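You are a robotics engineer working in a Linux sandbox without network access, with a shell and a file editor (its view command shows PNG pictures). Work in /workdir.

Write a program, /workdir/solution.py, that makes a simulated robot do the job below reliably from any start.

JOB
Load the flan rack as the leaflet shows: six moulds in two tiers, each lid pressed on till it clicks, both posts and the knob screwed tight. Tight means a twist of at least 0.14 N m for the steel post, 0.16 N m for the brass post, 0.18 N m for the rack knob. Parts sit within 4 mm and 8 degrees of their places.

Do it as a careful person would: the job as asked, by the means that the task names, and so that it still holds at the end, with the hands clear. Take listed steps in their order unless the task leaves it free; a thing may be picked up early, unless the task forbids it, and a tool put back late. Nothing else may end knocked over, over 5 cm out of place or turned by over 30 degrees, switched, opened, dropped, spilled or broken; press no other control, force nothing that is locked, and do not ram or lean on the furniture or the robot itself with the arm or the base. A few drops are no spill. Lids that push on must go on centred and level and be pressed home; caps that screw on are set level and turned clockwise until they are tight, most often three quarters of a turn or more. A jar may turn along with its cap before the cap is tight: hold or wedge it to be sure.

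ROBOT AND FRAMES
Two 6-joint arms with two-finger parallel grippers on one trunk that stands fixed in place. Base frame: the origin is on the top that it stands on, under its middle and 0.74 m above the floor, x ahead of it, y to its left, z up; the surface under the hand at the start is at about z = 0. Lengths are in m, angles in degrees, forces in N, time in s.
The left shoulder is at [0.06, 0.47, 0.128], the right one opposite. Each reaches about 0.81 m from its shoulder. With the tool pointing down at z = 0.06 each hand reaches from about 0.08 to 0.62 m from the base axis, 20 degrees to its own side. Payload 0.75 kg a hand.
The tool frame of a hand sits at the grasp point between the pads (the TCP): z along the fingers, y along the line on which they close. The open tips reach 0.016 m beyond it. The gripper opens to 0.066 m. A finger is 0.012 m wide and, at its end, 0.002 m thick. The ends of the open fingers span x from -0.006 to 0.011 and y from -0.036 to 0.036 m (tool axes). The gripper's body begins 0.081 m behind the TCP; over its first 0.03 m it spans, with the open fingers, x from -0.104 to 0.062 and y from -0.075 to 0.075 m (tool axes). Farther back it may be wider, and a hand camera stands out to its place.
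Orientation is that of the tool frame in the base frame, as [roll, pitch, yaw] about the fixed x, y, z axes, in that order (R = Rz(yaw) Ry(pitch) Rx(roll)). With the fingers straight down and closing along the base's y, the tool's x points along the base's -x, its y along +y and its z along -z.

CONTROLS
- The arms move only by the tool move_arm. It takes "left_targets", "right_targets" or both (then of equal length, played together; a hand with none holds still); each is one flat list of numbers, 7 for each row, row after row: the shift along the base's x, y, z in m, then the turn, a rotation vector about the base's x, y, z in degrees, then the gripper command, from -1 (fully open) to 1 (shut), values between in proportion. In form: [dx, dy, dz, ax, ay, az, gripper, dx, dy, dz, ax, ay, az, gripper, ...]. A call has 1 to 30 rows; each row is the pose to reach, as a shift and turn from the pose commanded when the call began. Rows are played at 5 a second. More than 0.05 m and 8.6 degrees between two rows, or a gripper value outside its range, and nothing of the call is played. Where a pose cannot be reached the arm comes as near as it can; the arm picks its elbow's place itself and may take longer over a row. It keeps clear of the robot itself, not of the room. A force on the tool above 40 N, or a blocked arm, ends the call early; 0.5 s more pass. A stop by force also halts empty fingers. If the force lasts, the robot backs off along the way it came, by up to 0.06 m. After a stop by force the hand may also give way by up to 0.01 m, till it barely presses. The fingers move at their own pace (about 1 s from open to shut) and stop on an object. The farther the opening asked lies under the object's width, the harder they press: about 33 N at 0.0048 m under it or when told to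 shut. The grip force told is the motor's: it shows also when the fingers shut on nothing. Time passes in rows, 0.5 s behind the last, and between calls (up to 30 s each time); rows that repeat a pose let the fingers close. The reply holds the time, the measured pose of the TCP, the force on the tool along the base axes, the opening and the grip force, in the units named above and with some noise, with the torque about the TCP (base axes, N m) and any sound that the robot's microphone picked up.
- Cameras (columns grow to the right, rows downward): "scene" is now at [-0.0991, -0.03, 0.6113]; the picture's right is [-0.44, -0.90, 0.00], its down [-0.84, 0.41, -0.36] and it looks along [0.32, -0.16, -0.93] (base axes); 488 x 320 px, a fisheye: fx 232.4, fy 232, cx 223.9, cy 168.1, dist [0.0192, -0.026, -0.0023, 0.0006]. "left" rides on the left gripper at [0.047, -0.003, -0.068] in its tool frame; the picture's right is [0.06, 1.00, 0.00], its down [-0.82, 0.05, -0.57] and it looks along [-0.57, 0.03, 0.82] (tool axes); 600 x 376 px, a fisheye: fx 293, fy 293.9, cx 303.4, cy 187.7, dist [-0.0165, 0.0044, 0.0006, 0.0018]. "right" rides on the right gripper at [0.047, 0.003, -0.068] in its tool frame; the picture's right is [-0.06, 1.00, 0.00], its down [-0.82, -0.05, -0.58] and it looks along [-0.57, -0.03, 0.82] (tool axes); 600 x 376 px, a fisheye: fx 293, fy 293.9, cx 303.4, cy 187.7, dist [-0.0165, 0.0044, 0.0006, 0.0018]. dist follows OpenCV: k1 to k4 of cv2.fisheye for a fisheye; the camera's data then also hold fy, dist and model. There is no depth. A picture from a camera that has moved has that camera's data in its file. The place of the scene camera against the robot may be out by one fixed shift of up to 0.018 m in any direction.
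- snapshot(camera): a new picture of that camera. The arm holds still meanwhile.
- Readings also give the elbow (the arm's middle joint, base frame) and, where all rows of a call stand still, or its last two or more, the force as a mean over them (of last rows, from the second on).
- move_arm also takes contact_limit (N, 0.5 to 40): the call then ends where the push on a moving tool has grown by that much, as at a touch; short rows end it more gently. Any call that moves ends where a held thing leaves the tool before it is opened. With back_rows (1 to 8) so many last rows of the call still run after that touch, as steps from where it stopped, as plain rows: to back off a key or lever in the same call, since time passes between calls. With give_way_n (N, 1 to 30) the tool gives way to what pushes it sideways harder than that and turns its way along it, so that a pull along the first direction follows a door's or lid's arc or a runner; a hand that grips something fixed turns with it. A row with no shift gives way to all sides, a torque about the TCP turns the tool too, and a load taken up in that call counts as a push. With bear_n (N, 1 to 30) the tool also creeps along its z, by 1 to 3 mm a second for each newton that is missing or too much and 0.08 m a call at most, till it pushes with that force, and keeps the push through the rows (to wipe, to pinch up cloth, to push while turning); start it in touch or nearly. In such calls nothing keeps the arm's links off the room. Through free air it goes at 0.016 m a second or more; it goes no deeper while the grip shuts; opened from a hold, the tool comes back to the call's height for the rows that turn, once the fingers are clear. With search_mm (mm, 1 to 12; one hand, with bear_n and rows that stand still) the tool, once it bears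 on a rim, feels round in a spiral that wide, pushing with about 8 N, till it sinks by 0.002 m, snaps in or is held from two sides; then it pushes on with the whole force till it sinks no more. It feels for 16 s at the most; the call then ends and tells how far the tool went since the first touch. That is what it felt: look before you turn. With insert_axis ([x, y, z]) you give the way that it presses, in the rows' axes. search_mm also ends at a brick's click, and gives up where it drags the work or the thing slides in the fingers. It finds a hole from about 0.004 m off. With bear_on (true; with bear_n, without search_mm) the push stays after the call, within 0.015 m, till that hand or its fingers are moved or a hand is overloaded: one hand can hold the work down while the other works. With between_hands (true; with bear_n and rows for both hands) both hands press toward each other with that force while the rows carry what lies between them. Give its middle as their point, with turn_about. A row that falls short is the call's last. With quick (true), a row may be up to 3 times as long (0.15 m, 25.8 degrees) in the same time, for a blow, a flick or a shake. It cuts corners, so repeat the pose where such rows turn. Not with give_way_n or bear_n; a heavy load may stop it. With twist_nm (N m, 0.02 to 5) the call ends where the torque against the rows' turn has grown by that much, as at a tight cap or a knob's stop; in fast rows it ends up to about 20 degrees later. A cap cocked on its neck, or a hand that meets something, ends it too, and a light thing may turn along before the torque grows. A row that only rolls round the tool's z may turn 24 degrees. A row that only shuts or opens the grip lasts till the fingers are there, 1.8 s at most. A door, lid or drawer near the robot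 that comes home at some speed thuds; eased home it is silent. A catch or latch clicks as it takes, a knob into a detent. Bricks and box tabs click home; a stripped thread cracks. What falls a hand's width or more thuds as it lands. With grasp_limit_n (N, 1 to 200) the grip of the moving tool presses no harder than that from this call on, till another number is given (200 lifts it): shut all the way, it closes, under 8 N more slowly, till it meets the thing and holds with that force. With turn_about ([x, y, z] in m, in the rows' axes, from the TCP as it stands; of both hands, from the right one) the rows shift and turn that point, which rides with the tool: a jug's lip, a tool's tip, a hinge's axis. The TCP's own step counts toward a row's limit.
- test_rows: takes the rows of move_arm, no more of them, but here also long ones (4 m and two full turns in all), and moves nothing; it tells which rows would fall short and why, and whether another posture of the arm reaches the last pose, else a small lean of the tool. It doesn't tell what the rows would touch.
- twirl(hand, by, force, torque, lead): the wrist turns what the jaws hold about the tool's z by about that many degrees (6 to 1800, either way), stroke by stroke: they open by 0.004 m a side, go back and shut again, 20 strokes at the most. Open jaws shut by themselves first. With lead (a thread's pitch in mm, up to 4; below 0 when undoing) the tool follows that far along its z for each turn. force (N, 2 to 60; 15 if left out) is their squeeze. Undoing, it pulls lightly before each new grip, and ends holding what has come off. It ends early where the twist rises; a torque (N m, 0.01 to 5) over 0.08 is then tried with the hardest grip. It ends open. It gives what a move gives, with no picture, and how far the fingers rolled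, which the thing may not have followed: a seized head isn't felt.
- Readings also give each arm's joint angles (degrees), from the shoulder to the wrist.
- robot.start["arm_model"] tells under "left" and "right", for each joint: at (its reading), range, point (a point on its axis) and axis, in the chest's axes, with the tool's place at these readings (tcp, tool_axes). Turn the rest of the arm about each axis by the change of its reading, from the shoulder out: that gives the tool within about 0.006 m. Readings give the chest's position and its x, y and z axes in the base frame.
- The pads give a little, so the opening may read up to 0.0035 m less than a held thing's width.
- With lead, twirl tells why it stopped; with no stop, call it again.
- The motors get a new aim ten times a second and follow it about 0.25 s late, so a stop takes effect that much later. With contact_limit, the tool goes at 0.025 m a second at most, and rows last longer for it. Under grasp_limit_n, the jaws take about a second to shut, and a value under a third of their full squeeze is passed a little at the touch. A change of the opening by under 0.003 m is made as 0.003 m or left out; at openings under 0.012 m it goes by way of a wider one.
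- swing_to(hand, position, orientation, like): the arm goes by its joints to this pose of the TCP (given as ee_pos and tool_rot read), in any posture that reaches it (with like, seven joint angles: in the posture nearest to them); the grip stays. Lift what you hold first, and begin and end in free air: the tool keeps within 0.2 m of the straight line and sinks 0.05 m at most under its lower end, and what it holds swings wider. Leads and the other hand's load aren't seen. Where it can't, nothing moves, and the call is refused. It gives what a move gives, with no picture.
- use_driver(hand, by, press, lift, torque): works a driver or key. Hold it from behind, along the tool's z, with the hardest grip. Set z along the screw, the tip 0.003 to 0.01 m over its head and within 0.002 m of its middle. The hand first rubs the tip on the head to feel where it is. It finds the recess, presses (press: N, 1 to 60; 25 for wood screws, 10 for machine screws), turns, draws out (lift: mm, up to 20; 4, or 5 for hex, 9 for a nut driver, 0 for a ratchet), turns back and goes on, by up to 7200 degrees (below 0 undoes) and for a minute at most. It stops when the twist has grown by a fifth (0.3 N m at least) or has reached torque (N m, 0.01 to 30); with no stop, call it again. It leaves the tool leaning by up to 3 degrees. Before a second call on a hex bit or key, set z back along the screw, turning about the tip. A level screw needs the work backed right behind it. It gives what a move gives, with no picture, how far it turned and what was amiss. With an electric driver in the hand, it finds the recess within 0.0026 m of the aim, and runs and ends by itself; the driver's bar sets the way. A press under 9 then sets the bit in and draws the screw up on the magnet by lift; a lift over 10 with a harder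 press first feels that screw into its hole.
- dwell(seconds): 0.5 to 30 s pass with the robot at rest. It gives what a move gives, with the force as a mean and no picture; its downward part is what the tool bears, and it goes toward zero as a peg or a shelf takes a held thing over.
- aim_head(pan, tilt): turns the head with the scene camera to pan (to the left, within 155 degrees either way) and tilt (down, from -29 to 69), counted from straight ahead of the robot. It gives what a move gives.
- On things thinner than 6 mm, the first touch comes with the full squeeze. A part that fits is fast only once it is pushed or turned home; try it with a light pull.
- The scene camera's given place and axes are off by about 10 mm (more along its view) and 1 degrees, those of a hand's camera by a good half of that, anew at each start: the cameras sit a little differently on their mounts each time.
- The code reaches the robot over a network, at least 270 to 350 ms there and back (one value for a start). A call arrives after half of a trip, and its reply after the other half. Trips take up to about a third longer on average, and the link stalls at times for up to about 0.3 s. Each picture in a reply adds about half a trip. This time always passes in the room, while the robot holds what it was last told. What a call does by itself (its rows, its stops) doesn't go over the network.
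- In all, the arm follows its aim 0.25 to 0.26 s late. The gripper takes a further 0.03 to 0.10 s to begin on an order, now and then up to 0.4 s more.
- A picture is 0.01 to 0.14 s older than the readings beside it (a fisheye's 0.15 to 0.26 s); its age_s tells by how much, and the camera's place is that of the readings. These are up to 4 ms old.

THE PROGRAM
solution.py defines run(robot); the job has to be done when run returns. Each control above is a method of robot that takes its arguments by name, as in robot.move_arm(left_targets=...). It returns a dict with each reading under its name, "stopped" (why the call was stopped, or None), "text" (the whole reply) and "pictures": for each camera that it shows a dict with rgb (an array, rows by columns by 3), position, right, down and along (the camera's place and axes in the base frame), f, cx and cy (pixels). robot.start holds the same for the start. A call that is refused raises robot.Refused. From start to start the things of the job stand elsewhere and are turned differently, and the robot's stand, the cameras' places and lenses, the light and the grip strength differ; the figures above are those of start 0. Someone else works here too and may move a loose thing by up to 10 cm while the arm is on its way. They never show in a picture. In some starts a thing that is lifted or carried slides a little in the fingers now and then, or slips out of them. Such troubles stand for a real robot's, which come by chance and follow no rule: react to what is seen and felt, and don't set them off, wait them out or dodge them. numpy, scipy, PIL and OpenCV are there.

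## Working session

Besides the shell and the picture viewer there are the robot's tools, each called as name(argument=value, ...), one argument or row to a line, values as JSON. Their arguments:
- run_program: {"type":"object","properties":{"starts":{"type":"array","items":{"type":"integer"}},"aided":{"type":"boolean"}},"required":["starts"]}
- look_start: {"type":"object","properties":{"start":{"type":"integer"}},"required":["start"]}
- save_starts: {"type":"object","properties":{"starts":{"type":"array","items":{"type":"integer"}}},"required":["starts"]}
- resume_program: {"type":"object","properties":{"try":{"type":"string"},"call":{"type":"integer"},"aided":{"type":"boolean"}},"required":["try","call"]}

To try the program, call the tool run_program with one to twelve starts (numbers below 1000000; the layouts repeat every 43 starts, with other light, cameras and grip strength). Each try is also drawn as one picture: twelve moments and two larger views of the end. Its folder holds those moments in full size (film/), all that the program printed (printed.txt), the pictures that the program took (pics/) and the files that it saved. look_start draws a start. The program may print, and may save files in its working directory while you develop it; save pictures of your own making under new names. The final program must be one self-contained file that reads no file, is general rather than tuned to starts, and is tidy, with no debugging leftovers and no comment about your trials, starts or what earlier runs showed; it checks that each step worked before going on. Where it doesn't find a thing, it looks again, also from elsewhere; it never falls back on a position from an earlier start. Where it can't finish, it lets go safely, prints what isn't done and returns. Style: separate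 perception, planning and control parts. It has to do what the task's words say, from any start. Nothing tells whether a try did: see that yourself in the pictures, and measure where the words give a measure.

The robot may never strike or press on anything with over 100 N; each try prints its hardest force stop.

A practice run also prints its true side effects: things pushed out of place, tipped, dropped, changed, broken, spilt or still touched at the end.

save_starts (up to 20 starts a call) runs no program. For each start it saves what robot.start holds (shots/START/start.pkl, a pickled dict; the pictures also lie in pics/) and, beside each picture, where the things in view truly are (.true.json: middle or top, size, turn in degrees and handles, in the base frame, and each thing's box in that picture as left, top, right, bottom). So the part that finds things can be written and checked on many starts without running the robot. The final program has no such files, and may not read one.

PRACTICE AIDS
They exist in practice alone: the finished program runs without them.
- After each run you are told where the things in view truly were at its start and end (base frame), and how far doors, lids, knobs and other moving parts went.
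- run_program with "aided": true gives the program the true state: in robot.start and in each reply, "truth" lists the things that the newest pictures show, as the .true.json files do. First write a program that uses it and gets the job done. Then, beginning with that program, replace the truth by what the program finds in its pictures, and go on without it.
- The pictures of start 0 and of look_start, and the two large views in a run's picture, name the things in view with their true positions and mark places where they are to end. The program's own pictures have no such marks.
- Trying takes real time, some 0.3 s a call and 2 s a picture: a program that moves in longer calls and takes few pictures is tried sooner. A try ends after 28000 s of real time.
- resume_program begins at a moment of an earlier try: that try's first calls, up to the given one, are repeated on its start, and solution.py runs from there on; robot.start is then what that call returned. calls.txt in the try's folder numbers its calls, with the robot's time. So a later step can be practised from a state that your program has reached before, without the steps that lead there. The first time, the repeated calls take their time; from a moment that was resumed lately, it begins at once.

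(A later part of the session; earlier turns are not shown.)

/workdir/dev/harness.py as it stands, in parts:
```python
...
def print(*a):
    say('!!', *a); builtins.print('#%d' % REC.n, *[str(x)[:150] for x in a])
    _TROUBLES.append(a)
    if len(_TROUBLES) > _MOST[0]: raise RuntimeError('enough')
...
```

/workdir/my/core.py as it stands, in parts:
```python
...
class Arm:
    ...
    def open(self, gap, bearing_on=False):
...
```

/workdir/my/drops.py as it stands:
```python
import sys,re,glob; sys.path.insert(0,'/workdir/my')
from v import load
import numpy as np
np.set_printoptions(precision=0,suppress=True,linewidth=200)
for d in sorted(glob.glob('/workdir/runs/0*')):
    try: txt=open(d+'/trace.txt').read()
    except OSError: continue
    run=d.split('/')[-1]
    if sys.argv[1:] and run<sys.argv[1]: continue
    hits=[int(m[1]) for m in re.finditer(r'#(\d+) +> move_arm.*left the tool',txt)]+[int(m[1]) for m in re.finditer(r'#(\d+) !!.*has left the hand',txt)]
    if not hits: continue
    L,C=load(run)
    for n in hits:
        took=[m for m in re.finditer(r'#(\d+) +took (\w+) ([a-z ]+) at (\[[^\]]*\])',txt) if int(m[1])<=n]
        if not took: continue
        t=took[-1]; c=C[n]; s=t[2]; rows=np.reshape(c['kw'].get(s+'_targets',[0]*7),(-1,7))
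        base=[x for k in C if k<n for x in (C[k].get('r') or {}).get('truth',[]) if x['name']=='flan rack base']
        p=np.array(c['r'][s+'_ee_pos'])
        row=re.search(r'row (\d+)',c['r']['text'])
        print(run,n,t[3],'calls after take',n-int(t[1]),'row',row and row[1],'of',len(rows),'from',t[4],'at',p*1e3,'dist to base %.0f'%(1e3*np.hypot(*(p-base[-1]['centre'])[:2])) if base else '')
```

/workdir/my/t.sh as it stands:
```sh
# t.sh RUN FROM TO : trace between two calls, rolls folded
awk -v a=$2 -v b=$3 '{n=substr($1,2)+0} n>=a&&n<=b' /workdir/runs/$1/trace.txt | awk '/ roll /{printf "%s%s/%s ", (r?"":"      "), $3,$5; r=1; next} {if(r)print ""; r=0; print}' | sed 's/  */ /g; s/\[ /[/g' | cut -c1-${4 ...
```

```bash
cd /workdir && python my/drops.py 2>&1 | tail -20; python my/v.py 040_start31 89,91,95,110,112,114,116,108,93 3 0.85
```

```text
010_start0 581 brass post calls after take 99 row 3 of 3 from [ 314.7 -308.1    4.1] at [348. -69. 153.] dist to base 11
017_start1 303 steel post calls after take 21 row 6 of 1 from [ 310.6  170.8    7.2] at [222. 368. 245.] dist to base 452
017_start4 832 cover calls after take 1 row 7 of 20 from [ 414.9 -471.3    5.2] at [ 380. -360.  112.] dist to base 245
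017_start6 378 steel post calls after take 103 row 1 of 1 from [ 155.    49.1    0.2] at [357. -72.  80.] dist to base 10
017_start6 501 shelf calls after take 32 row 6 of 6 from [165.8 -92.7  -1. ] at [ 309. -306.   81.] dist to base 249
017_start6 1012 lid calls after take 25 row 6 of 6 from [ 467.5 -244.7    7. ] at [ 408. -421.   50.] dist to base 364
021_start14 546 shelf calls after take 1 row 6 of 13 from [183.2 -43.5   0.7] at [295. -50. 158.] dist to base 80
021_start14 607 shelf calls after take 62 row 5 of 6 from [183.2 -43.5   0.7] at [240. -40.  58.] dist to base 137
021_start14 666 shelf calls after take 121 row 6 of 6 from [183.2 -43.5   0.7] at [238. -45.  56.] dist to base 138
022_start4 437 steel post calls after take 135 row 5 of 1 from [221.  -20.9   2.7] at [ 212. -379.  240.] dist to base 281
029_start46 269 steel post calls after take 1 row 10 of 13 from [ 314.3  168.7    5.9] at [218. -17.  88.] dist to base 168
029_start55 408 shelf calls after take 1 row 12 of 19 from [ 401.6  231.2    6.7] at [292. -21. 154.] dist to base 104
034_start46 564 steel post calls after take 1 row 6 of 12 from [208.6 -25.4   3.1] at [322. -51. 160.] dist to base 59
036_start90 347 steel post calls after take 23 row 6 of 11 from [ 225.3   74.5   34.7] at [ 102. -222.   72.] dist to base 242
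040_start31 80 mould calls after take 1 row 8 of 13 from [ 259.2   81.7    4.9] at [301. -67.  93.] dist to base 21
```

View /workdir/my/a.png

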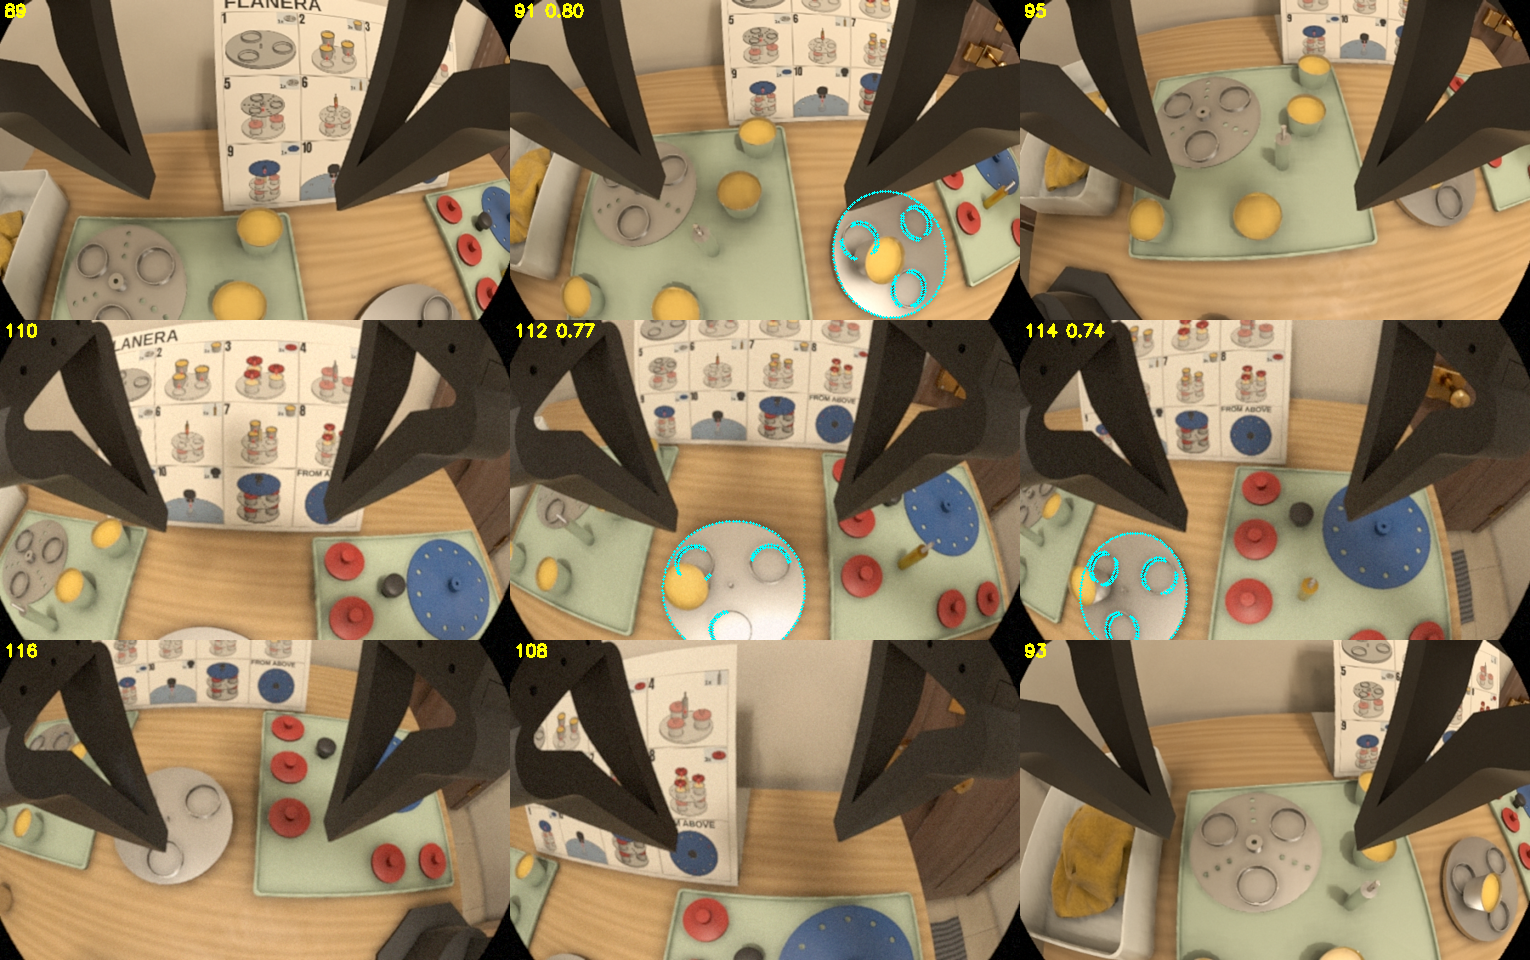

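```bash
cd /workdir && sh my/t.sh 040_start29 770 1290 | grep -v "settle\|   roll\|stock" | cut -c1-260 | awk '/ dip /{k++; if(k>14) next} {print}'
```

```text
#771 sight_rack rack shot 771 sup 0.62 246 d [-0.1 -0.1 -0.2] [-0.2 0. 0.1]
#771 sight lid shot 771 sup 0.74 74 d [-0.1 1. -1.8] [0.6 1.5 -0. ]
#771 placed true [261. -104.] z 122.0 tilt 0 yaw -19.0 r 56.9 ang -0.4 dyaw 70.0 base [232. -55.] -89.0
#771 === t 1317 cpu 74 put on a lid 4
#771 choose right lid at [474. -234. 6.] lean 4 yaw 20 cost 100 spot None seat [259.4 -4.8 120.3]
#773 sight_rack rack shot 773 sup 0.46 107 d [2.7 -0.7 -0.1] [-0.1 -0.1 -0.2]
#773 sight_seated_mould seated shot 773 sup 0.57 41 d [-0.3 -0.9 0.2] [0. -0. 0.]
#773 preview seat shift [0.6 -0.7 0.2]
#775 sight lid shot 775 sup 0.72 73 d [-0.4 -0.3 -2. ] [-0. -0.4 -0. ]
#777 sight lid shot 777 sup 0.60 51 d [-0.1 -0.3 0.2] [-0.1 -0.3 0. ]
#781 shut gap 16.40 N 27.60
#782 took right lid at [473.5 -238.6 4.3] lean 4 yaw 20 cost 98 true [468. -240.] z 26.0 tilt 1 yaw -90.0
#784 sight_held lid shot 784 sup 0.61 39 d [0.9 2.1 0. ] [0.4 -1.5 -0. ]
#784 sight_rack rack shot 784 sup 0.76 96 d [0.3 0.4 0.2] [-0. -0. 0.3]
#792 dip -15.69 [0.2 1.1] z -0.65 n 1 bias -0.21
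#793 press 10 moved [-1. -0.7 -3.2] lean 2 lid-mould [0. -1.] z 39 tilt 1/0
#793 lowered [0.3 0.1 1.1] [] lid-mould [0. -1.] z 39 tilt 1/0
#796 > move_arm heard: snap
#796 press 22 moved [-1.2 -0.3 -3.4] lean 2 lid-mould [0. 0.] z 37 tilt 0/0
#796 pressed lid-mould [0. 0.] z 37 tilt 0/0
#796 release: foot [262.4 -6.4 118.4] tilt 1.6 q [65.6 29.2 63.6 1.8 86.6 -5.8] true [259. -7.] z 122.0 tilt 0 yaw -38.0 r 55.1 ang -0.4 dyaw 51.0 base [232. -55.] -89.0
#801 sight_rack rack shot 801 sup 0.81 136 d [-0.5 0.5 -0.1] [0.1 0.2 0.2]
#801 sight lid shot 801 sup 0.73 73 d [1.1 1.2 -1.8] [-0.9 -0.6 -0. ]
#801 placed true [259. -7.] z 122.0 tilt 0 yaw -38.0 r 55.1 ang -0.4 dyaw 51.0 base [232. -55.] -89.0
#801 === t 1374 cpu 76 put on a lid 3
#801 choose right lid at [114. -318. 0.] lean 8 yaw 40 cost 111 spot None seat [180.5 -58. 120.6]
#803 sight_rack rack shot 803 sup 0.51 251 d [-0.7 2.1 0.3] [0.1 -0.5 -0.2]
#803 sight_seated_mould seated shot 803 sup 0.62 45 d [0.1 -0.5 0.7] [0. -0. 0.]
#803 preview seat shift [0.5 -0.1 0.7]
#805 sight lid shot 805 sup 0.83 81 d [1.5 0.9 1. ] [0.2 0.1 -0. ]
#807 sight lid shot 807 sup 0.69 56 d [0.1 -0.4 -0.2] [-0.1 0.1 -0. ]
#814 shut gap 16.40 N 27.20
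#815 took right lid at [113.6 -319.5 0.8] lean 8 yaw 40 cost 114 true [109. -320.] z 23.0 tilt 1 yaw -7.0
#817 sight_held lid shot 817 sup 0.65 41 d [0. -0. -1.] [-0.5 0.3 -0. ]
#817 sight_rack rack shot 817 sup 0.59 135 d [-1.7 0.7 0.3] [0.5 1.2 0.1]
#825 dip -8.43 [0.3 0.6] z -4.31 n 1 bias 0.10
#825 lowered [0.2 0.5 0.7] [] lid-mould [0. 1.] z 39 tilt 0/0
#828 > move_arm heard: snap
#828 press 22 moved [0.1 -0.6 -3. ] lean 8 lid-mould [0. 0.] z 37 tilt 0/0
#828 pressed lid-mould [0. 0.] z 37 tilt 0/0
#828 release: foot [179.5 -55.5 119.1] tilt 0.6 q [71.4 20.4 78. 4.7 89.8 29.7] true [176. -58.] z 122.0 tilt 0 yaw -4.0 r 56.1 ang 2.1 dyaw 85.0 base [232. -55.] -89.0
#833 sight_rack rack shot 833 sup 0.53 231 d [-0.5 0.3 -0.3] [0.1 0.1 -0.1]
#833 sight lid shot 833 sup 0.90 89 d [0.8 0.4 -1.7] [1.7 0.6 0. ]
#833 placed true [176. -58.] z 122.0 tilt 0 yaw -4.0 r 56.1 ang 2.1 dyaw 85.0 base [232. -55.] -89.0
#833 === t 1427 cpu 78 put on a cover 2
#833 choose right cover at [414. -418. 6.] lean 0 yaw 2 cost 5 spot None seat [234.2 -52.8 152.6]
#835 sight_rack rack shot 835 sup 0.55 274 d [0.3 -1.1 0.1] [0.2 0.2 0.1]
#835 preview seat shift [-0. -0. 0.]
#837 sight cover shot 837 sup 0.68 147 d [6.5 -0.1 -1.7] [0.1 0. 0.3]
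#839 sight cover shot 839 sup 0.70 108 d [-0.1 -1.2 1.1] [0.2 0. 0.3]
#846 shut gap 21.30 N 27.30
#847 took right cover at [412.4 -421.4 5.3] lean 0 yaw 2 cost 5 true [402. -423.] z 26.0 tilt 0 yaw -90.0
#849 sight_held cover shot 849 sup 0.65 81 d [-0. -0.2 -0.1] [0.1 0.4 -0.5]
#852 dip -14.66 [-0.9 -1. ] z -6.97 n 1 bias -0.35
#853 lowered [0.4 -0.4 -0.6] [] 
#853 release: foot [235.7 -54.7 152.1] tilt 0.3 q [66.8 18.4 75.3 0.6 87.3 -2.4] true [232. -56.] z 151.0 tilt 1 yaw -23.0 r 1.0 ang -31.0 dyaw 6.0 base [232. -55.] -89.0
#858 sight cover shot 858 sup 0.71 135 d [-0.3 0.2 -1.5] [-0.1 0.3 -0.6]
#858 placed true [232. -56.] z 153.0 tilt 0 yaw -23.0 r 1.0 ang -31.0 dyaw 6.0 base [232. -55.] -89.0
#858 === t 1475 cpu 80 put on a knob 1
#858 choose right knob at [420. -296. 6.] lean 0 yaw 30 cost 0 spot None seat [235.2 -54.4 166.7]
#860 sight_rack rack shot 860 sup 0.69 115 d [-0.7 -0.1 -1. ] [0. 0.4 -0. ]
#860 preview seat shift [-0. -0. -0.]
#862 sight knob shot 862 sup 0.88 46 d [3.3 -0.7 -1.1] [-0. -0. -0.]
#864 sight knob shot 864 sup 0.80 43 d [0.1 -0. 0.1] [0. -0.1 -0. ]
#871 shut gap 32.50 N 16.40
#872 took right knob at [423.4 -298.7 5.1] lean 0 yaw 30 cost 0 
#874 sight_held knob shot 874 sup 0.83 35 d [-0.1 -0.4 -0.4] [1.3 -0.4 -0. ]
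#874 sight_rack rack shot 874 sup 0.68 73 d [-0. 0.2 0. ] [0. 0. -0.1]
#878 dip -15.23 [0.1 0.1] z 0.54 n 2 bias -0.73
#879 dip 4.46 [0.1 -0.9] z 8.32 n 1 bias -0.73
#882 dip -15.93 [-0.6 0.3] z -1.50 n 1 bias -0.73
#883 dip 6.50 [-1.1 -1.8] z 8.50 n 1 bias -0.73
#886 dip -15.97 [0.8 1.8] z 0.39 n 1 bias -0.73
#887 dip 4.61 [0.7 1.5] z 11.14 n 1 bias -0.73
#890 dip -17.06 [0.7 1.3] z -0.88 n 1 bias -0.56
#891 dip 5.88 [0.3 0. ] z 8.22 n 1 bias -0.56
#898 dip -15.56 [-0. 0.4] z 0.13 n 1 bias -0.56
#899 dip 4.87 [-0.3 0.3] z 8.44 n 1 bias -0.56
#902 dip -15.63 [-0.9 0.8] z 0.31 n 1 bias -0.56
#912 sight_held knob shot 912 sup 0.81 34 d [-0. 0.1 0. ] [0.1 0.2 0. ]
#912 sight_rack rack shot 912 sup 0.66 74 d [-0.4 -0.3 0. ] [-0. 0. 0.1]
#923 lowered [-0.2 0.1 7.7] [] 
#924 sight_held knob shot 924 sup 0.81 34 d [0. -0.1 0.5] [0.9 -0.8 -0. ]
#924 sight_rack rack shot 924 sup 0.68 62 d [0.7 -0.2 0.2] [-0.3 -0.2 0.1]
#924 on stud False [-0.4 -0.3 8. ] 
#927 sight_held knob shot 927 sup 0.81 35 d [0.2 0.4 -0.3] [0.5 -0.1 0. ]
#927 sight_rack rack shot 927 sup 0.65 71 d [-0.5 0.4 -0.1] [0.2 0.1 -0. ]
#962 !! Trouble: the knob does not find its way in.
#963 laying home [423.3 -298.7 4.9] tilt 0
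#965 sight_held knob shot 965 sup 0.83 35 d [0.2 0.2 0.1] [0.6 -0.5 0. ]
#967 release: foot [421.1 -299.4 5.3] tilt 0.1 q [24.8 19.6 102. 0.9 63.5 -4.6] 
#970 laid down []
#1013 sight_rack rack shot 987 sup 0.58 36 d [0.5 4.2 2.2] [-0.2 -0.2 0.9]
#1013 sight_rack rack shot 987 sup 0.14 20 d [-45. 110. 2.7] [0.2 -0.3 7.5]
#1013 sight_rack rack shot 1013 sup 0.00 0 d [-7.2 -3.6 1.3] [0. -0.4 0. ]
#1013 sight_rack rack shot 1013 sup 0.18 18 d [18.7 -118.6 2.5] [0. -0.4 -44. ]
#1013 sight_rack rack shot 1005 sup 0.60 75 d [-2.7 1.9 0.9] [0.2 -0.2 -0.3]
#1013 sight_rack rack shot 1005 sup 0.61 76 d [-2.7 1.9 0.9] [0.2 -0.2 -0.3]
#1013 === t 1749 cpu 88 put on a knob 1
#1013 choose right knob at [418. -296. 6.] lean 0 yaw 0 cost 1 spot None seat [232. -52.7 166.8]
#1015 sight_rack rack shot 1015 sup 0.67 113 d [2.6 -1.8 -1.1] [-0.1 0.3 0.3]
#1015 preview seat shift [0. -0. 0.]
#1017 sight knob shot 1017 sup 0.94 51 d [0.7 -1.5 -1. ] [0. -0. -0.]
#1019 sight knob shot 1019 sup 0.89 49 d [-0.4 -0.3 0.3] [-0. -0. 0.]
#1026 shut gap 32.50 N 16.60
#1027 took right knob at [420.3 -299.8 5.3] lean 0 yaw -0 cost 1 
#1029 sight_held knob shot 1029 sup 0.88 38 d [-0.1 -0. -0.1] [0.6 0.5 -0. ]
#1029 sight_rack rack shot 1029 sup 0.70 71 d [0.1 -0.2 0.2] [-0.1 -0. 0.5]
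#1077 sight_held knob shot 1077 sup 0.88 38 d [-0.2 -0.3 -0.1] [-1.6 0.9 0. ]
#1077 sight_rack rack shot 1077 sup 0.69 70 d [-0. 0. -0.3] [0. -0.2 -0.6]
#1085 lowered [0.2 0.9 6.5] [] 
#1086 sight_held knob shot 1086 sup 0.79 33 d [-0. -0.3 0.4] [0.3 -0.6 0. ]
#1086 sight_rack rack shot 1086 sup 0.69 66 d [0.3 0.1 0.5] [-0.1 0.1 0.4]
#1086 on stud True [0. 0.5 6.4] 
#1086 === t 1868 cpu 90 tighten the knob 1
#1087 swivel 150.00 foot moved [0.2 0.2 -0.9]
 -103/-0.05 -103/-0.09 -103/-0.11 
#1093 sight knob shot 1093 sup 0.68 38 d [-0.8 0. -0.7] [0.2 0.5 -0. ]
#1097 shut gap 32.50 N 16.30
#1097 regrip h 5.58 N 20 | plate true [232. -56.] z 152.0 tilt 0 yaw -23.0 r 1.0 ang -31.0 dyaw 6.0 base [232. -55.] -89.0
 20/0.10 20/0.15 20/0.12 20/0.14 20/0.12 20/0.17 20/0.09 20/0.12 20/0.10 20/0.11 20/0.14 20/0.10 20/0.10 20/0.09 20/0.14 20/0.13 4/0.15 
#1114 wound 0.00 idle 0.10
 -108/-0.06 -108/-0.09 -108/-0.12 
#1120 sight knob shot 1120 sup 0.75 41 d [-0.7 0.2 -0.9] [-0. 0.8 -0. ]
#1126 shut gap 32.50 N 16.30
#1126 regrip h 4.70 N 20 | plate true [232. -56.] z 152.0 tilt 0 yaw -23.0 r 1.0 ang -31.0 dyaw 6.0 base [232. -55.] -89.0
 20/0.10 20/0.12 20/0.14 20/0.14 20/0.12 20/0.16 20/0.10 20/0.14 20/0.14 20/0.13 20/0.10 20/0.10 20/0.10 20/0.16 20/0.10 20/0.16 4/0.14 
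#1143 wound 0.00 idle 0.11
 -108/-0.05 -108/-0.07 -108/-0.06 
#1149 sight knob shot 1149 sup 0.79 44 d [0.4 -0.2 -0.8] [0.2 0.7 -0. ]
#1157 shut gap 32.50 N 16.00
#1157 regrip h 3.92 N 20 | plate true [232. -56.] z 153.0 tilt 0 yaw -23.0 r 1.0 ang -31.0 dyaw 6.0 base [232. -55.] -89.0
 20/0.09 20/0.12 20/0.10 20/0.15 20/0.10 20/0.07 20/0.14 20/0.09 20/0.15 20/0.12 20/0.14 20/0.11 20/0.17 20/0.12 20/0.13 20/0.13 3/0.13 
#1174 wound 0.00 idle 0.11
 -108/-0.12 -108/-0.07 -108/-0.11 
#1180 sight knob shot 1180 sup 0.85 47 d [-0.8 -0.1 -1. ] [0.1 0.7 0. ]
#1188 shut gap 32.50 N 16.40
#1188 regrip h 2.87 N 20 | plate true [232. -56.] z 152.0 tilt 0 yaw -23.0 r 1.0 ang -31.0 dyaw 6.0 base [232. -55.] -89.0
 20/0.14 20/0.10 20/0.09 20/0.12 20/0.09 20/0.13 20/0.14 20/0.13 20/0.13 20/0.12 20/0.12 20/0.12 20/0.10 20/0.14 20/0.14 20/0.10 4/0.11 
#1205 wound 0.00 idle 0.11
 -108/-0.09 -108/-0.08 -108/-0.07 
#1211 sight knob shot 1211 sup 0.84 47 d [0.3 -0. -0.7] [0.2 0.4 -0. ]
#1214 shut gap 32.50 N 15.40
#1214 regrip h 2.18 N 20 | plate true [232. -56.] z 153.0 tilt 0 yaw -23.0 r 1.0 ang -31.0 dyaw 6.0 base [232. -55.] -89.0
 20/0.14 20/0.11 20/0.10 20/0.11 20/0.12 20/0.13 20/0.10 20/0.15 20/0.11 20/0.09 20/0.11 20/0.14 20/0.10 20/0.08 20/0.12 20/0.10 4/0.14 
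#1231 wound 0.00 idle 0.11
 -108/-0.13 -108/-0.08 -108/-0.07 
#1237 sight knob shot 1237 sup 0.75 39 d [-0.4 -0.4 -1.1] [-0.1 0.4 0. ]
#1243 shut gap 32.50 N 16.20
#1243 regrip h 1.07 N 20 | plate true [232. -56.] z 153.0 tilt 0 yaw -24.0 r 0.0 ang 59.0 dyaw 5.0 base [232. -56.] -89.0
 20/0.10 20/0.09 20/0.17 20/0.13 20/0.12 20/0.12 20/0.16 20/0.12 20/0.12 20/0.13 20/0.09 20/0.09 20/0.09 20/0.14 20/0.11 20/0.11 2/0.16 
#1260 wound 0.00 idle 0.11
 -108/-0.09 -108/-0.13 -108/-0.10 
#1266 sight knob shot 1266 sup 0.73 40 d [0.1 -0.1 -0.8] [0.2 0.2 -0. ]
#1271 shut gap 32.50 N 16.00
#1271 regrip h 0.32 N 20 | plate true [232. -57.] z 153.0 tilt 0 yaw -24.0 r 1.0 ang -31.0 dyaw 5.0 base [232. -56.] -89.0
 20/0.14 20/0.13 20/0.13 20/0.24 3/0.23 3/0.28 3/0.33 3/0.35 
#1279 wound 22.86 idle 0.11
#1279 release: foot [235.3 -54.9 164.3] tilt 0.9 q [66.9 17.6 72.6 0.6 90.6 -70.4] 
#1284 !! The rack is loaded.
#1284 end t 2137 cpu 91
```

```bash
cd /workdir && sh my/t.sh 040_start30 440 1290 | grep -v "settle\|   roll\|stock\| dip \|sight_held\|sight mould\|sight lid\|seated\|choose\|shut\|took\|preview" | cut -c1-260; python my/tight.py 040_start29 040_start30 040_start26
```

```text
#450 lowered [0.3 -1. 0.9] [] 
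#450 release: foot [341.1 -72.6 81.8] tilt 0.3 q [64. 45.1 44.9 -3.6 72.9 6. ] true [343. -71.] z 78.0 tilt 2 yaw -113.0 r 1.0 ang -7.0 dyaw 0.0 base [343. -70.] 7.0
#455 sight shelf shot 455 sup 0.74 279 d [0.1 -0.6 0.5] [0. -0.1 -1.4]
#455 placed true [343. -71.] z 82.0 tilt 0 yaw -113.0 r 1.0 ang -7.0 dyaw 0.0 base [343. -70.] 7.0
#455 === t 835 cpu 61 put on a brass post 9
#458 sight_rack rack shot 458 sup 0.80 268 d [0.9 1.5 1.9] [0. -0.1 -0.9]
#460 sight brass post shot 460 sup 0.61 65 d [2.9 2. -2.6] [-0.3 -0.1 0. ]
#462 sight brass post shot 462 sup 0.64 70 d [-0.1 -0.1 0.9] [-0.1 -0.2 -0. ]
#470 sight_rack rack shot 470 sup 0.86 159 d [0.4 0.2 0.7] [0.2 -0.1 0.1]
#478 lowered [-0.5 0.1 4.5] [] 
#479 sight_rack rack shot 479 sup 0.80 155 d [-0.2 0.1 -0.6] [-0. 0.1 0. ]
#479 on stud True [-0.3 0.3 5.2] 
#479 === t 880 cpu 63 tighten the brass post 9
#480 swivel 150.00 foot moved [0.8 -0.6 -2.4]
 -103/-0.07 -103/-0.08 -103/-0.04 
#486 sight brass post shot 486 sup 0.71 79 d [-0.3 0.1 -1.4] [-0.1 -0.2 -0. ]
#496 regrip h 2.57 N 40 | plate true [343. -71.] z 82.0 tilt 0 yaw -113.0 r 1.0 ang -7.0 dyaw 0.0 base [343. -70.] 7.0
 20/0.14 20/0.12 20/0.07 20/0.09 20/0.06 20/0.11 20/0.10 20/0.10 20/0.10 20/0.08 20/0.10 20/0.11 20/0.10 20/0.06 20/0.09 20/0.07 3/0.10 
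#513 wound 0.00 idle 0.09
 -108/-0.10 -108/-0.10 -108/-0.05 
#519 sight brass post shot 519 sup 0.76 85 d [-0.5 -0.1 -1.3] [-0.1 0. 0. ]
#522 regrip h 1.24 N 40 | plate true [343. -71.] z 82.0 tilt 0 yaw -113.0 r 1.0 ang -7.0 dyaw 0.0 base [343. -70.] 7.0
 20/0.11 20/0.11 20/0.10 20/0.10 20/0.08 20/0.06 20/0.10 20/0.11 20/0.10 20/0.09 20/0.11 20/0.03 20/0.09 20/0.09 20/0.11 20/0.10 4/0.09 
#539 wound 0.00 idle 0.09
 -108/-0.05 -108/-0.06 -108/-0.08 
#545 sight brass post shot 545 sup 0.73 82 d [0.4 0. -0.4] [-0.3 -0.1 0. ]
#547 regrip h 0.81 N 40 | plate true [343. -71.] z 82.0 tilt 0 yaw -113.0 r 1.0 ang -7.0 dyaw 0.0 base [343. -70.] 7.0
 20/0.09 20/0.08 20/0.08 20/0.06 20/0.09 20/0.10 20/0.06 20/0.10 20/0.08 20/0.12 20/0.11 20/0.10 20/0.09 20/0.07 20/0.10 20/0.09 4/0.13 
#564 wound 0.00 idle 0.09
 -108/-0.08 -108/-0.08 -108/-0.08 
#570 sight brass post shot 570 sup 0.66 74 d [-0.2 0.3 -1. ] [-0.2 0.2 0. ]
#579 regrip h -0.21 N 40 | plate true [343. -71.] z 82.0 tilt 0 yaw -113.0 r 1.0 ang -7.0 dyaw 0.0 base [343. -70.] 7.0
 20/0.13 20/0.10 20/0.10 20/0.12 20/0.13 20/0.08 20/0.09 20/0.11 20/0.10 20/0.11 20/0.07 20/0.10 20/0.06 20/0.09 20/0.12 20/0.08 3/0.09 
#596 wound 0.00 idle 0.09
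 -108/-0.07 -108/-0.09 -108/-0.10 
#602 sight brass post shot 602 sup 0.66 74 d [0.1 -0. -0.5] [-0.2 0. 0. ]
#609 regrip h -0.72 N 40 | plate true [343. -71.] z 82.0 tilt 0 yaw -113.0 r 1.0 ang -7.0 dyaw 0.0 base [343. -70.] 7.0
 20/0.10 20/0.06 20/0.12 20/0.31 3/0.28 3/0.25 3/0.23 3/0.26 3/0.31 
#618 wound 21.74 idle 0.09
#618 release: foot [340.8 -71.2 98. ] tilt 1.1 q [54.8 27.1 67. 0.2 85.6 -67.4] 
#621 === t 1064 cpu 64 put on a mould 8
#624 search_fallen mould shot 624 sup 0.32 23 d [32.2 24.6 27.5] [-47.2 74. 52.3]
#624 !! Trouble: the mould is not where it was seen.
#665 sight_rack rack shot 653 sup 0.71 325 d [1.2 -0.6 -0.2] [-0.4 -0.6 -1.6]
#665 sight_rack rack shot 647 sup 0.77 139 d [3.4 -1.5 1.6] [-0.1 -0.6 -0.9]
#665 sight_rack rack shot 657 sup 0.71 290 d [2. -1.5 0.2] [-0.3 -0.8 -1.4]
#665 === t 1169 cpu 87 put on a mould 8
#675 laying home [144. 50. 0.] tilt 0
#679 release: foot [144. 49.6 -0.4] tilt 0.2 q [79.8 22.3 96.6 -2.7 60.1 0.8] true [147. 52.] z 0.0 tilt 0 yaw -126.0
#682 laid down []
#682 === t 1215 cpu 89 put on a mould 8
#685 sight_rack rack shot 685 sup 0.77 162 d [-1.2 0.4 -0.1] [0.2 0.6 0.2]
#704 sight_rack rack shot 704 sup 0.77 114 d [-0.2 0.1 0.2] [-0. 0. 0.]
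#713 lowered [0.6 -0. 0.3] [] 
#713 release: foot [387.3 -37.5 85. ] tilt 0.6 q [52.3 42.9 44.2 1.7 93.1 -24.3] true [389. -38.] z 84.0 tilt 1 yaw -131.0 r 56.0 ang -2.2 dyaw -138.0 base [343. -70.] 7.0
#718 sight_rack rack shot 718 sup 0.78 192 d [0.1 -0.1 -0.1] [-0. 0.1 -0. ]
#718 placed true [389. -38.] z 85.0 tilt 0 yaw -132.0 r 56.0 ang -2.2 dyaw -139.0 base [343. -70.] 7.0
#718 === t 1277 cpu 91 put on a mould 7
#731 laying home [144. 50. 0.] tilt 0
#735 release: foot [144.9 52. -0.9] tilt 0.3 q [79.4 22.4 96.6 -2.1 60.5 0.8] true [148. 54.] z 0.0 tilt 0 yaw -160.0
#738 laid down []
#738 === t 1317 cpu 93 put on a mould 7
#741 sight_rack rack shot 741 sup 0.64 252 d [1.1 -0.3 0.4] [-0. -0.3 -0.1]
#756 sight_rack rack shot 756 sup 0.63 153 d [-0.3 0.8 -0.3] [0.4 0. -0. ]
#764 lowered [0.4 0.4 0.1] [] 
#764 release: foot [346.4 -125.4 84.6] tilt 0.7 q [49.4 21.3 81.1 2. 78.8 -16.7] true [349. -126.] z 84.0 tilt 1 yaw -176.0 r 56.3 ang -0.9 dyaw -183.0 base [343. -70.] 7.0
#769 sight_rack rack shot 769 sup 0.66 236 d [0.4 -0.6 0.2] [-0.1 -0.1 0.1]
#769 placed true [349. -126.] z 85.0 tilt 0 yaw -176.0 r 56.3 ang -0.9 dyaw -183.0 base [343. -70.] 7.0
#769 === t 1371 cpu 95 put on a mould 6
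#772 sight_rack rack shot 772 sup 0.57 237 d [-1.3 -2.1 -1.8] [-0.3 0.4 0.9]
#785 sight_rack rack shot 785 sup 0.55 116 d [0.7 -0.2 -0.2] [-0.4 -0.4 -0.2]
#792 lowered [0.1 -0.8 1.3] [] 
#792 release: foot [290.1 -48.9 83.9] tilt 0.2 q [67.4 40. 50.2 -3.3 80.2 3.8] true [292. -48.] z 84.0 tilt 0 yaw -135.0 r 55.5 ang -0.3 dyaw -142.0 base [343. -70.] 7.0
#797 sight_rack rack shot 797 sup 0.55 207 d [-0.6 0.2 -0.1] [0.2 0.2 0.3]
#797 placed true [292. -47.] z 85.0 tilt 0 yaw -135.0 r 55.9 ang -1.3 dyaw -142.0 base [343. -70.] 7.0
#797 === t 1421 cpu 96 put on a lid 5
#800 sight_rack rack shot 800 sup 0.69 163 d [0.5 1.9 1.5] [0.1 -0. -0.8]
#812 sight_rack rack shot 812 sup 0.79 114 d [-0.3 0.1 0.1] [0.1 0.5 0.1]
#817 press 10 moved [-0.5 -0.1 -3.1] lean 0 lid-mould [0. 0.] z 38 tilt 0/0
#817 lowered [0.6 0. 1.1] [] lid-mould [0. 0.] z 38 tilt 0/0
#820 > move_arm heard: snap
#820 press 22 moved [-1.3 -0.8 -1.1] lean 1 lid-mould [0. 0.] z 37 tilt 0/0
#820 pressed lid-mould [0. 0.] z 37 tilt 0/0
#820 release: foot [387. -39.1 121.9] tilt 0.7 q [52.6 43.5 38.6 0.5 98. -3.7] true [389. -38.] z 122.0 tilt 0 yaw -26.0 r 56.0 ang -2.2 dyaw -33.0 base [343. -70.] 7.0
#825 sight_rack rack shot 825 sup 0.76 145 d [0. 0.1 -0.1] [0.3 0.3 -0. ]
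#825 placed true [389. -38.] z 122.0 tilt 0 yaw -26.0 r 56.0 ang -2.2 dyaw -33.0 base [343. -70.] 7.0
#825 === t 1482 cpu 98 put on a lid 4
#827 sight_rack rack shot 827 sup 0.62 295 d [0.9 0.3 0.7] [0. -0.4 -0.3]
#838 sight_rack rack shot 838 sup 0.63 130 d [-0.1 0.2 -0.2] [0.1 0.1 0.1]
#841 lowered [0.9 0.1 0.8] [] lid-mould [0. 1.] z 38 tilt 1/0
#844 > move_arm heard: snap
#844 press 22 moved [-0.4 -0.6 -1.2] lean 1 lid-mould [0. 0.] z 37 tilt 0/0
#844 pressed lid-mould [0. 0.] z 37 tilt 0/0
#844 release: foot [347.9 -126.2 122. ] tilt 0.3 q [50. 19.4 79.3 0.1 81.5 -5.3] true [349. -127.] z 122.0 tilt 0 yaw -55.0 r 57.3 ang -1.0 dyaw -62.0 base [343. -70.] 7.0
#849 sight_rack rack shot 849 sup 0.58 250 d [0.2 0. -0.2] [0.1 -0.1 -0.1]
#849 placed true [349. -127.] z 122.0 tilt 0 yaw -55.0 r 57.3 ang -1.0 dyaw -62.0 base [343. -70.] 7.0
#849 === t 1524 cpu 100 put on a lid 3
#851 sight_rack rack shot 851 sup 0.48 211 d [-0.3 -0.7 -0.4] [-0.4 -0.2 0.1]
#868 sight_rack rack shot 868 sup 0.54 114 d [-1.6 0.3 0.6] [0.6 1.1 -0.1]
#876 lowered [0.5 -0.4 2. ] [] lid-mould [0. 1.] z 38 tilt 1/0
#879 > move_arm heard: snap
#879 press 22 moved [-1. -0.2 -2.7] lean 4 lid-mould [0. 0.] z 37 tilt 0/0
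#879 pressed lid-mould [0. 0.] z 37 tilt 0/0
#879 release: foot [290.4 -47.9 120.4] tilt 1.2 q [62.5 23.8 72.4 -3. 81. 36.7] true [292. -48.] z 122.0 tilt 0 yaw -75.0 r 55.5 ang -0.3 dyaw -82.0 base [343. -70.] 7.0
#884 sight_rack rack shot 884 sup 0.50 211 d [0.3 -0.2 0. ] [-0.2 -0.3 0.1]
#884 placed true [292. -47.] z 122.0 tilt 0 yaw -75.0 r 55.9 ang -1.3 dyaw -82.0 base [343. -70.] 7.0
#884 === t 1584 cpu 102 put on a cover 2
#886 sight_rack rack shot 886 sup 0.52 263 d [-1.4 0.6 0.5] [0.3 0.8 -0.3]
#888 sight cover shot 888 sup 0.73 155 d [-4.2 2.5 0.4] [0.1 -0.1 0.5]
#890 sight cover shot 890 sup 0.75 112 d [-0.4 -0.2 0.5] [0.2 -0.1 0.1]
#903 lowered [-0.4 -0.5 -0.7] [] 
#903 release: foot [340.7 -70.2 153.4] tilt 0.3 q [54.9 27.1 61.7 0. 90.8 0.7] true [342. -71.] z 152.0 tilt 0 yaw -48.0 r 1.4 ang -52.0 dyaw 5.0 base [343. -70.] 7.0
#908 sight cover shot 908 sup 0.71 141 d [-0.3 -0.7 -1.7] [-0.2 0.2 -0.4]
#908 placed true [343. -71.] z 153.0 tilt 0 yaw -48.0 r 1.0 ang -7.0 dyaw 5.0 base [343. -70.] 7.0
#908 === t 1630 cpu 104 put on a knob 1
#910 sight_rack rack shot 910 sup 0.72 125 d [-0.5 -0.2 -1.4] [0.1 0.1 0. ]
#912 sight knob shot 912 sup 0.85 44 d [1.2 -1.8 1.2] [-0. 0. -0.]
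#914 sight knob shot 914 sup 0.75 41 d [-0.2 0.1 -0.2] [0. -0. -0.]
#922 sight_rack rack shot 922 sup 0.70 71 d [-0.1 -0.5 0.1] [-0.1 0. 0.3]
#925 lowered [0.2 0.9 6.3] [] 
#926 sight_rack rack shot 926 sup 0.72 71 d [-0. 0.1 -0.1] [-0.2 0. -0.5]
#926 on stud True [0.2 0.5 6.2] 
#926 === t 1661 cpu 105 tighten the knob 1
#927 swivel 150.00 foot moved [0.4 -0.8 -0.8]
 -104/-0.10 -104/-0.09 -104/-0.06 
#933 sight knob shot 933 sup 0.84 47 d [0.2 0.1 -0.4] [0.4 0.5 -0. ]
#935 regrip h 5.85 N 20 | plate true [343. -71.] z 152.0 tilt 0 yaw -48.0 r 1.0 ang -7.0 dyaw 5.0 base [343. -70.] 7.0
 20/0.09 20/0.09 20/0.11 20/0.10 20/0.12 20/0.08 20/0.10 20/0.11 20/0.15 20/0.13 20/0.09 20/0.11 20/0.09 20/0.09 20/0.13 20/0.11 3/0.11 
#952 wound 0.00 idle 0.09
 -108/-0.08 -108/-0.03 -108/-0.08 
#958 sight knob shot 958 sup 0.86 48 d [-0.2 -0.2 -0.3] [0.3 0.4 -0. ]
#965 regrip h 5.54 N 20 | plate true [343. -71.] z 153.0 tilt 0 yaw -48.0 r 1.0 ang -7.0 dyaw 5.0 base [343. -70.] 7.0
 20/0.11 20/0.13 20/0.11 20/0.08 20/0.10 20/0.07 20/0.11 20/0.11 20/0.08 20/0.15 20/0.10 20/0.08 20/0.13 20/0.10 20/0.14 20/0.09 3/0.11 
#982 wound 0.00 idle 0.09
 -108/-0.06 -108/-0.08 -108/-0.07 
#988 sight knob shot 988 sup 0.82 45 d [-0.4 0.3 -1.7] [0.1 0.5 -0. ]
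#993 regrip h 3.84 N 20 | plate true [343. -71.] z 152.0 tilt 0 yaw -48.0 r 1.0 ang -7.0 dyaw 5.0 base [343. -70.] 7.0
 20/0.13 20/0.11 20/0.11 20/0.12 20/0.08 20/0.14 20/0.13 20/0.14 20/0.11 20/0.12 20/0.11 20/0.15 20/0.12 20/0.11 20/0.11 20/0.07 3/0.14 
#1010 wound 0.00 idle 0.10
 -108/-0.06 -108/-0.06 -108/-0.05 
#1016 sight knob shot 1016 sup 0.71 39 d [-0.1 -0. -1. ] [-0. 0.3 -0. ]
#1018 regrip h 2.87 N 20 | plate true [343. -71.] z 152.0 tilt 0 yaw -48.0 r 1.0 ang -7.0 dyaw 5.0 base [343. -70.] 7.0
 20/0.10 20/0.09 20/0.08 20/0.14 20/0.13 20/0.11 20/0.11 20/0.10 20/0.10 20/0.12 20/0.12 20/0.14 20/0.12 20/0.09 20/0.13 20/0.06 3/0.12 
#1035 wound 0.00 idle 0.10
 -108/-0.07 -108/-0.06 -108/-0.08 
#1041 sight knob shot 1041 sup 0.85 47 d [0. -0.1 -0.4] [0.1 0.2 -0. ]
#1044 regrip h 2.43 N 20 | plate true [342. -71.] z 152.0 tilt 0 yaw -48.0 r 1.4 ang -52.0 dyaw 5.0 base [343. -70.] 7.0
 20/0.10 20/0.10 20/0.13 20/0.12 20/0.13 20/0.09 20/0.11 20/0.13 20/0.12 20/0.13 20/0.12 20/0.12 20/0.10 20/0.16 20/0.11 20/0.13 4/0.09 
#1061 wound 0.00 idle 0.10
 -108/-0.07 -108/-0.06 -108/-0.10 
#1067 sight knob shot 1067 sup 0.87 48 d [0. -0. -1.] [0. 0.2 -0. ]
#1071 regrip h 1.39 N 20 | plate true [342. -71.] z 152.0 tilt 0 yaw -48.0 r 1.4 ang -52.0 dyaw 5.0 base [343. -70.] 7.0
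 20/0.12 20/0.09 20/0.12 20/0.10 20/0.11 20/0.12 20/0.09 20/0.09 20/0.12 20/0.10 20/0.10 20/0.10 20/0.10 20/0.13 20/0.13 20/0.11 4/0.08 
#1088 wound 0.00 idle 0.10
 -108/-0.09 -108/-0.07 -108/-0.10 
#1094 sight knob shot 1094 sup 0.87 48 d [-0.3 -0.2 -1.1] [0.2 0. 0. ]
#1097 regrip h 0.27 N 20 | plate true [342. -71.] z 152.0 tilt 0 yaw -48.0 r 1.4 ang -52.0 dyaw 5.0 base [343. -70.] 7.0
 20/0.12 20/0.09 20/0.10 20/0.20 3/0.21 3/0.28 3/0.29 3/0.34 
#1105 wound 21.90 idle 0.10
#1105 release: foot [340.5 -70. 167.4] tilt 1.9 q [54.7 27. 57.9 0.5 94.5 -68.8] 
#1110 !! The rack is loaded.
#1110 end t 1902 cpu 107
040_start29
  steel N40 20/15 3/16 3/19 3/20 3/19 3/25 3/24 3/20 3/17 | steel  shelf 0 cover 0 base 0
  steel N50 3/25 3/18 3/13 3/14 3/15 3/20 3/23 3/21 3/13 | steel  shelf 0 cover 0 base 0
  brass N40 20/-2 20/19 3/19 | steel -1 shelf 0 cover 0 base 0
  brass N50 3/18 3/19 3/19 3/24 | steel -1 shelf 0 cover 0 base 0
  knob  N20 20/2 20/13 3/12 3/17 3/22 3/24 | steel 0 shelf 0 cover -12 base 0
040_start30
  steel N40 20/10 3/12 3/15 3/15 3/18 3/20 3/19 3/24 3/23 | steel  shelf 0 cover 0 base 0
  steel N50 3/16 3/10 3/13 3/20 3/19 3/30 3/17 3/19 3/14 | steel  shelf 0 cover 0 base 0
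  brass N40 20/3 20/22 3/19 3/16 3/14 3/17 3/22 | steel 0 shelf -2 cover 0 base 0
  knob  N20 20/0 20/10 3/11 3/18 3/19 3/24 | steel 0 shelf -1 cover -26 base 0
040_start26
  steel N40 20/-1 20/9 3/16 | steel  shelf 0 cover 0 base 0
  steel N50 3/21 3/24 3/24 3/28 3/24 3/29 | steel  shelf 0 cover 0 base 0
  brass N40 20/-1 20/12 3/17 | steel 0 shelf 0 cover 0 base 0
  brass N50 3/17 3/15 3/19 3/21 3/29 | steel 0 shelf -1 cover 0 base 0
  knob  N20 20/6 20/19 3/22 3/27 | steel -1 shelf -1 cover -9 base 0
```

```bash
cd /workdir && cat > my/entries.py <<'E'
import re,glob,sys,numpy as np
R={}
for f in sorted(glob.glob('/workdir/runs/0[2-9]*/trace.txt')):
    run=f.split('/')[-2]
    if int(run[:3])<int(sys.argv[1]): continue
    kind=None; seq=[]
    for l in open(f):
        m=re.match(r'#(\d+) +took \w+ ([a-z ]+) at',l)
        if m: kind=m[2]; seq=[]
        m=re.match(r'#(\d+) +dip (-\S+) \[(.*?)\] z (\S+)',l)
        if m and kind and float(m[2])<-7.5: seq.append((*map(float,m[3].split()),float(m[4])))
        if kind and ('lowered' in l or 'find its way' in l):
            R.setdefault(kind,[]).append((run,l.split()[0],seq,'lowered' in l)); seq=[]
        if '===' in l: kind=None
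for k,v in R.items():
    print(k,len(v),'dips',np.bincount([len(x[2]) for x in v]))
    for run,n,seq,ok in v:
        if len(seq)>3: print('  ',run,n,ok,' '.join('(%.1f %.1f|%.0f)'%s for s in seq))
E
python my/entries.py 25
```

```text
mould 186 dips [  0 172   6   4   0   1   1   0   2]
   037_start131 #158 False (-0.1 -0.7|-0) (-0.4 -0.2|-1) (0.1 1.2|-0) (-0.0 -0.9|-1) (0.2 -0.4|-1) (0.8 -0.9|-1) (0.5 -1.1|-1) (-0.4 -0.9|-1)
   037_start131 #249 True (1.6 -3.6|-1) (1.3 -1.3|-2) (0.3 -0.2|-1) (0.8 -0.4|-2) (-1.4 2.6|-4) (-1.4 2.3|-6)
   037_start131 #319 False (0.7 -2.0|1) (0.8 -1.8|1) (-0.1 -0.2|0) (1.4 -1.3|0) (0.1 -0.3|-0) (2.4 -2.3|-0) (0.4 -0.8|-1) (0.5 -0.4|-2)
   040_start29 #99 True (-0.4 0.6|-3) (-0.1 1.4|-1) (0.1 -0.8|-2) (0.6 0.3|-4) (1.4 -0.6|-7)
lid 177 dips [ 31 137   5   2   2]
   029_start52 #204 True (-0.0 0.2|-1) (-1.7 -0.3|-0) (-0.2 0.1|-1) (-0.0 0.2|-4)
   039_start22 #256 True (0.0 -0.3|-1) (-0.7 0.6|-0) (0.9 -0.6|-0) (2.2 -0.4|-1)
steel post 30 dips [ 0 23  6  1]
shelf 32 dips [ 4 13  7  2  3  2  0  1]
   025_start54 #455 True (0.6 -0.1|-1) (0.0 0.3|-0) (0.1 0.1|-0) (0.2 -0.1|-0) (-0.5 -0.4|-0) (0.8 -2.3|0) (-0.7 -0.4|-4)
   025_start59 #460 True (-0.5 0.9|-2) (-0.0 -0.1|-0) (0.9 -2.0|1) (1.3 -1.7|1) (0.3 -0.9|-9)
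   036_start104 #650 True (-0.6 0.4|-1) (-0.4 0.4|-1) (-0.6 -0.3|-3) (-0.6 -1.3|-23)
   039_start21 #497 True (0.0 -0.9|2) (0.4 -0.5|1) (1.3 -4.1|1) (0.5 0.6|-16) (1.0 -1.4|-23)
   040_start28 #457 True (2.0 -1.2|0) (0.5 0.4|-2) (-0.7 0.4|-5) (-1.3 -0.5|-24)
   040_start30 #450 True (0.4 -0.4|-1) (1.0 -2.4|0) (-0.5 0.7|-8) (-0.7 -1.7|-23)
brass post 24 dips [11  9  2  0  0  0  0  0  0  1  0  0  0  0  0  0  1]
   025_start43 #533 True (-0.9 -1.2|-1) (0.6 1.2|-1) (0.8 -0.4|-1) (-0.8 -0.1|-1) (-0.5 -1.0|0) (-0.5 0.0|-1) (-0.9 -1.2|-2) (0.8 1.1|-1) (-0.3 1.0|-7)
   040_start26 #611 True (2.5 0.6|-2) (1.8 0.7|-2) (0.3 -0.5|-2) (-0.5 0.3|-2) (0.1 -1.5|-1) (-0.3 -1.0|-1) (0.6 -0.8|-2) (0.0 -0.3|-2) (1.6 0.8|-1) (0.9 1.2|-1) (1.5 0.3|-0) (1.5 0.3|-1) (0.1 1.4|-1) (1.0 0.2|-1) (0.1 -0.8|-1) (-0.0 1.0|-3)
cover 24 dips [ 0 17  1  1  1  2  0  0  0  2]
   025_start48 #814 True (-0.0 0.8|-2) (-0.2 -0.9|-2) (0.1 0.8|-1) (0.8 0.4|-3) (-0.2 -0.1|-1) (-0.4 -0.4|-0) (0.6 0.4|-0) (-0.5 0.3|-1) (0.5 0.5|-3)
   025_start54 #856 True (0.2 0.4|-2) (0.3 0.9|-1) (0.2 0.6|-1) (0.0 -0.3|-5)
   039_start23 #869 True (-0.5 0.2|-2) (0.3 -1.1|-1) (-0.2 0.0|-2) (0.4 1.3|0) (-0.1 -0.1|-1) (0.6 -0.4|-1) (0.2 0.7|-1) (0.9 0.6|-2) (0.5 0.8|-5)
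   040_start27 #821 True (-0.4 -1.2|-1) (0.5 0.9|-0) (0.1 -0.2|-1) (1.2 1.3|-1) (-0.2 -1.5|-3)
   040_start28 #849 True (0.0 0.7|0) (0.7 1.1|2) (-0.7 -0.3|-2) (0.8 0.3|-2) (-0.1 -0.4|-3)
knob 26 dips [ 0 14  4  0  1  0  1  1  2  2  1]
   025_start50 #881 True (-0.1 -0.7|0) (0.4 0.0|0) (0.1 0.6|0) (0.0 -0.1|0) (-0.1 0.3|1) (-0.7 0.1|-2)
   025_start54 #918 True (0.2 -0.0|-1) (0.8 0.6|0) (0.9 0.4|1) (1.0 0.5|0) (0.6 0.9|1) (0.8 1.4|0) (1.0 0.3|1) (-0.0 0.1|0) (-0.5 -0.7|-4)
   029_start44 #1015 True (0.3 0.2|-0) (0.6 -0.3|0) (0.8 0.4|0) (0.2 1.3|0) (-0.4 -0.8|-0) (0.2 0.3|0) (-0.2 0.2|-2)
   029_start55 #1102 True (-0.2 1.1|0) (0.6 -0.3|0) (1.7 1.4|0) (-0.1 0.3|1) (0.1 0.8|0) (0.6 0.6|0) (0.6 0.6|0) (0.2 0.9|-3)
   040_start26 #1005 True (-0.3 0.6|-0) (0.5 -0.1|-0) (0.3 -0.0|0) (0.6 -0.8|-4)
   040_start29 #923 True (0.1 0.1|1) (-0.6 0.3|-2) (0.8 1.8|0) (0.7 1.3|-1) (-0.0 0.4|0) (-0.9 0.8|0) (-0.4 0.1|-0) (0.3 0.3|0) (-0.2 -0.1|-0) (-0.2 0.2|-2)
   040_start29 #962 False (0.1 1.6|1) (0.1 1.3|0) (-0.2 -0.5|0) (-0.1 -0.6|0) (-0.2 1.0|1) (-1.2 -0.6|0) (-0.4 -0.2|1) (-0.2 0.6|0)
   040_start29 #1085 True (1.2 1.5|0) (1.0 1.1|0) (0.0 1.7|0) (-0.7 0.4|-0) (1.3 1.3|0) (-0.4 0.5|0) (-0.6 -0.1|-2) (-0.2 -1.2|1) (-0.2 0.5|-4)
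```

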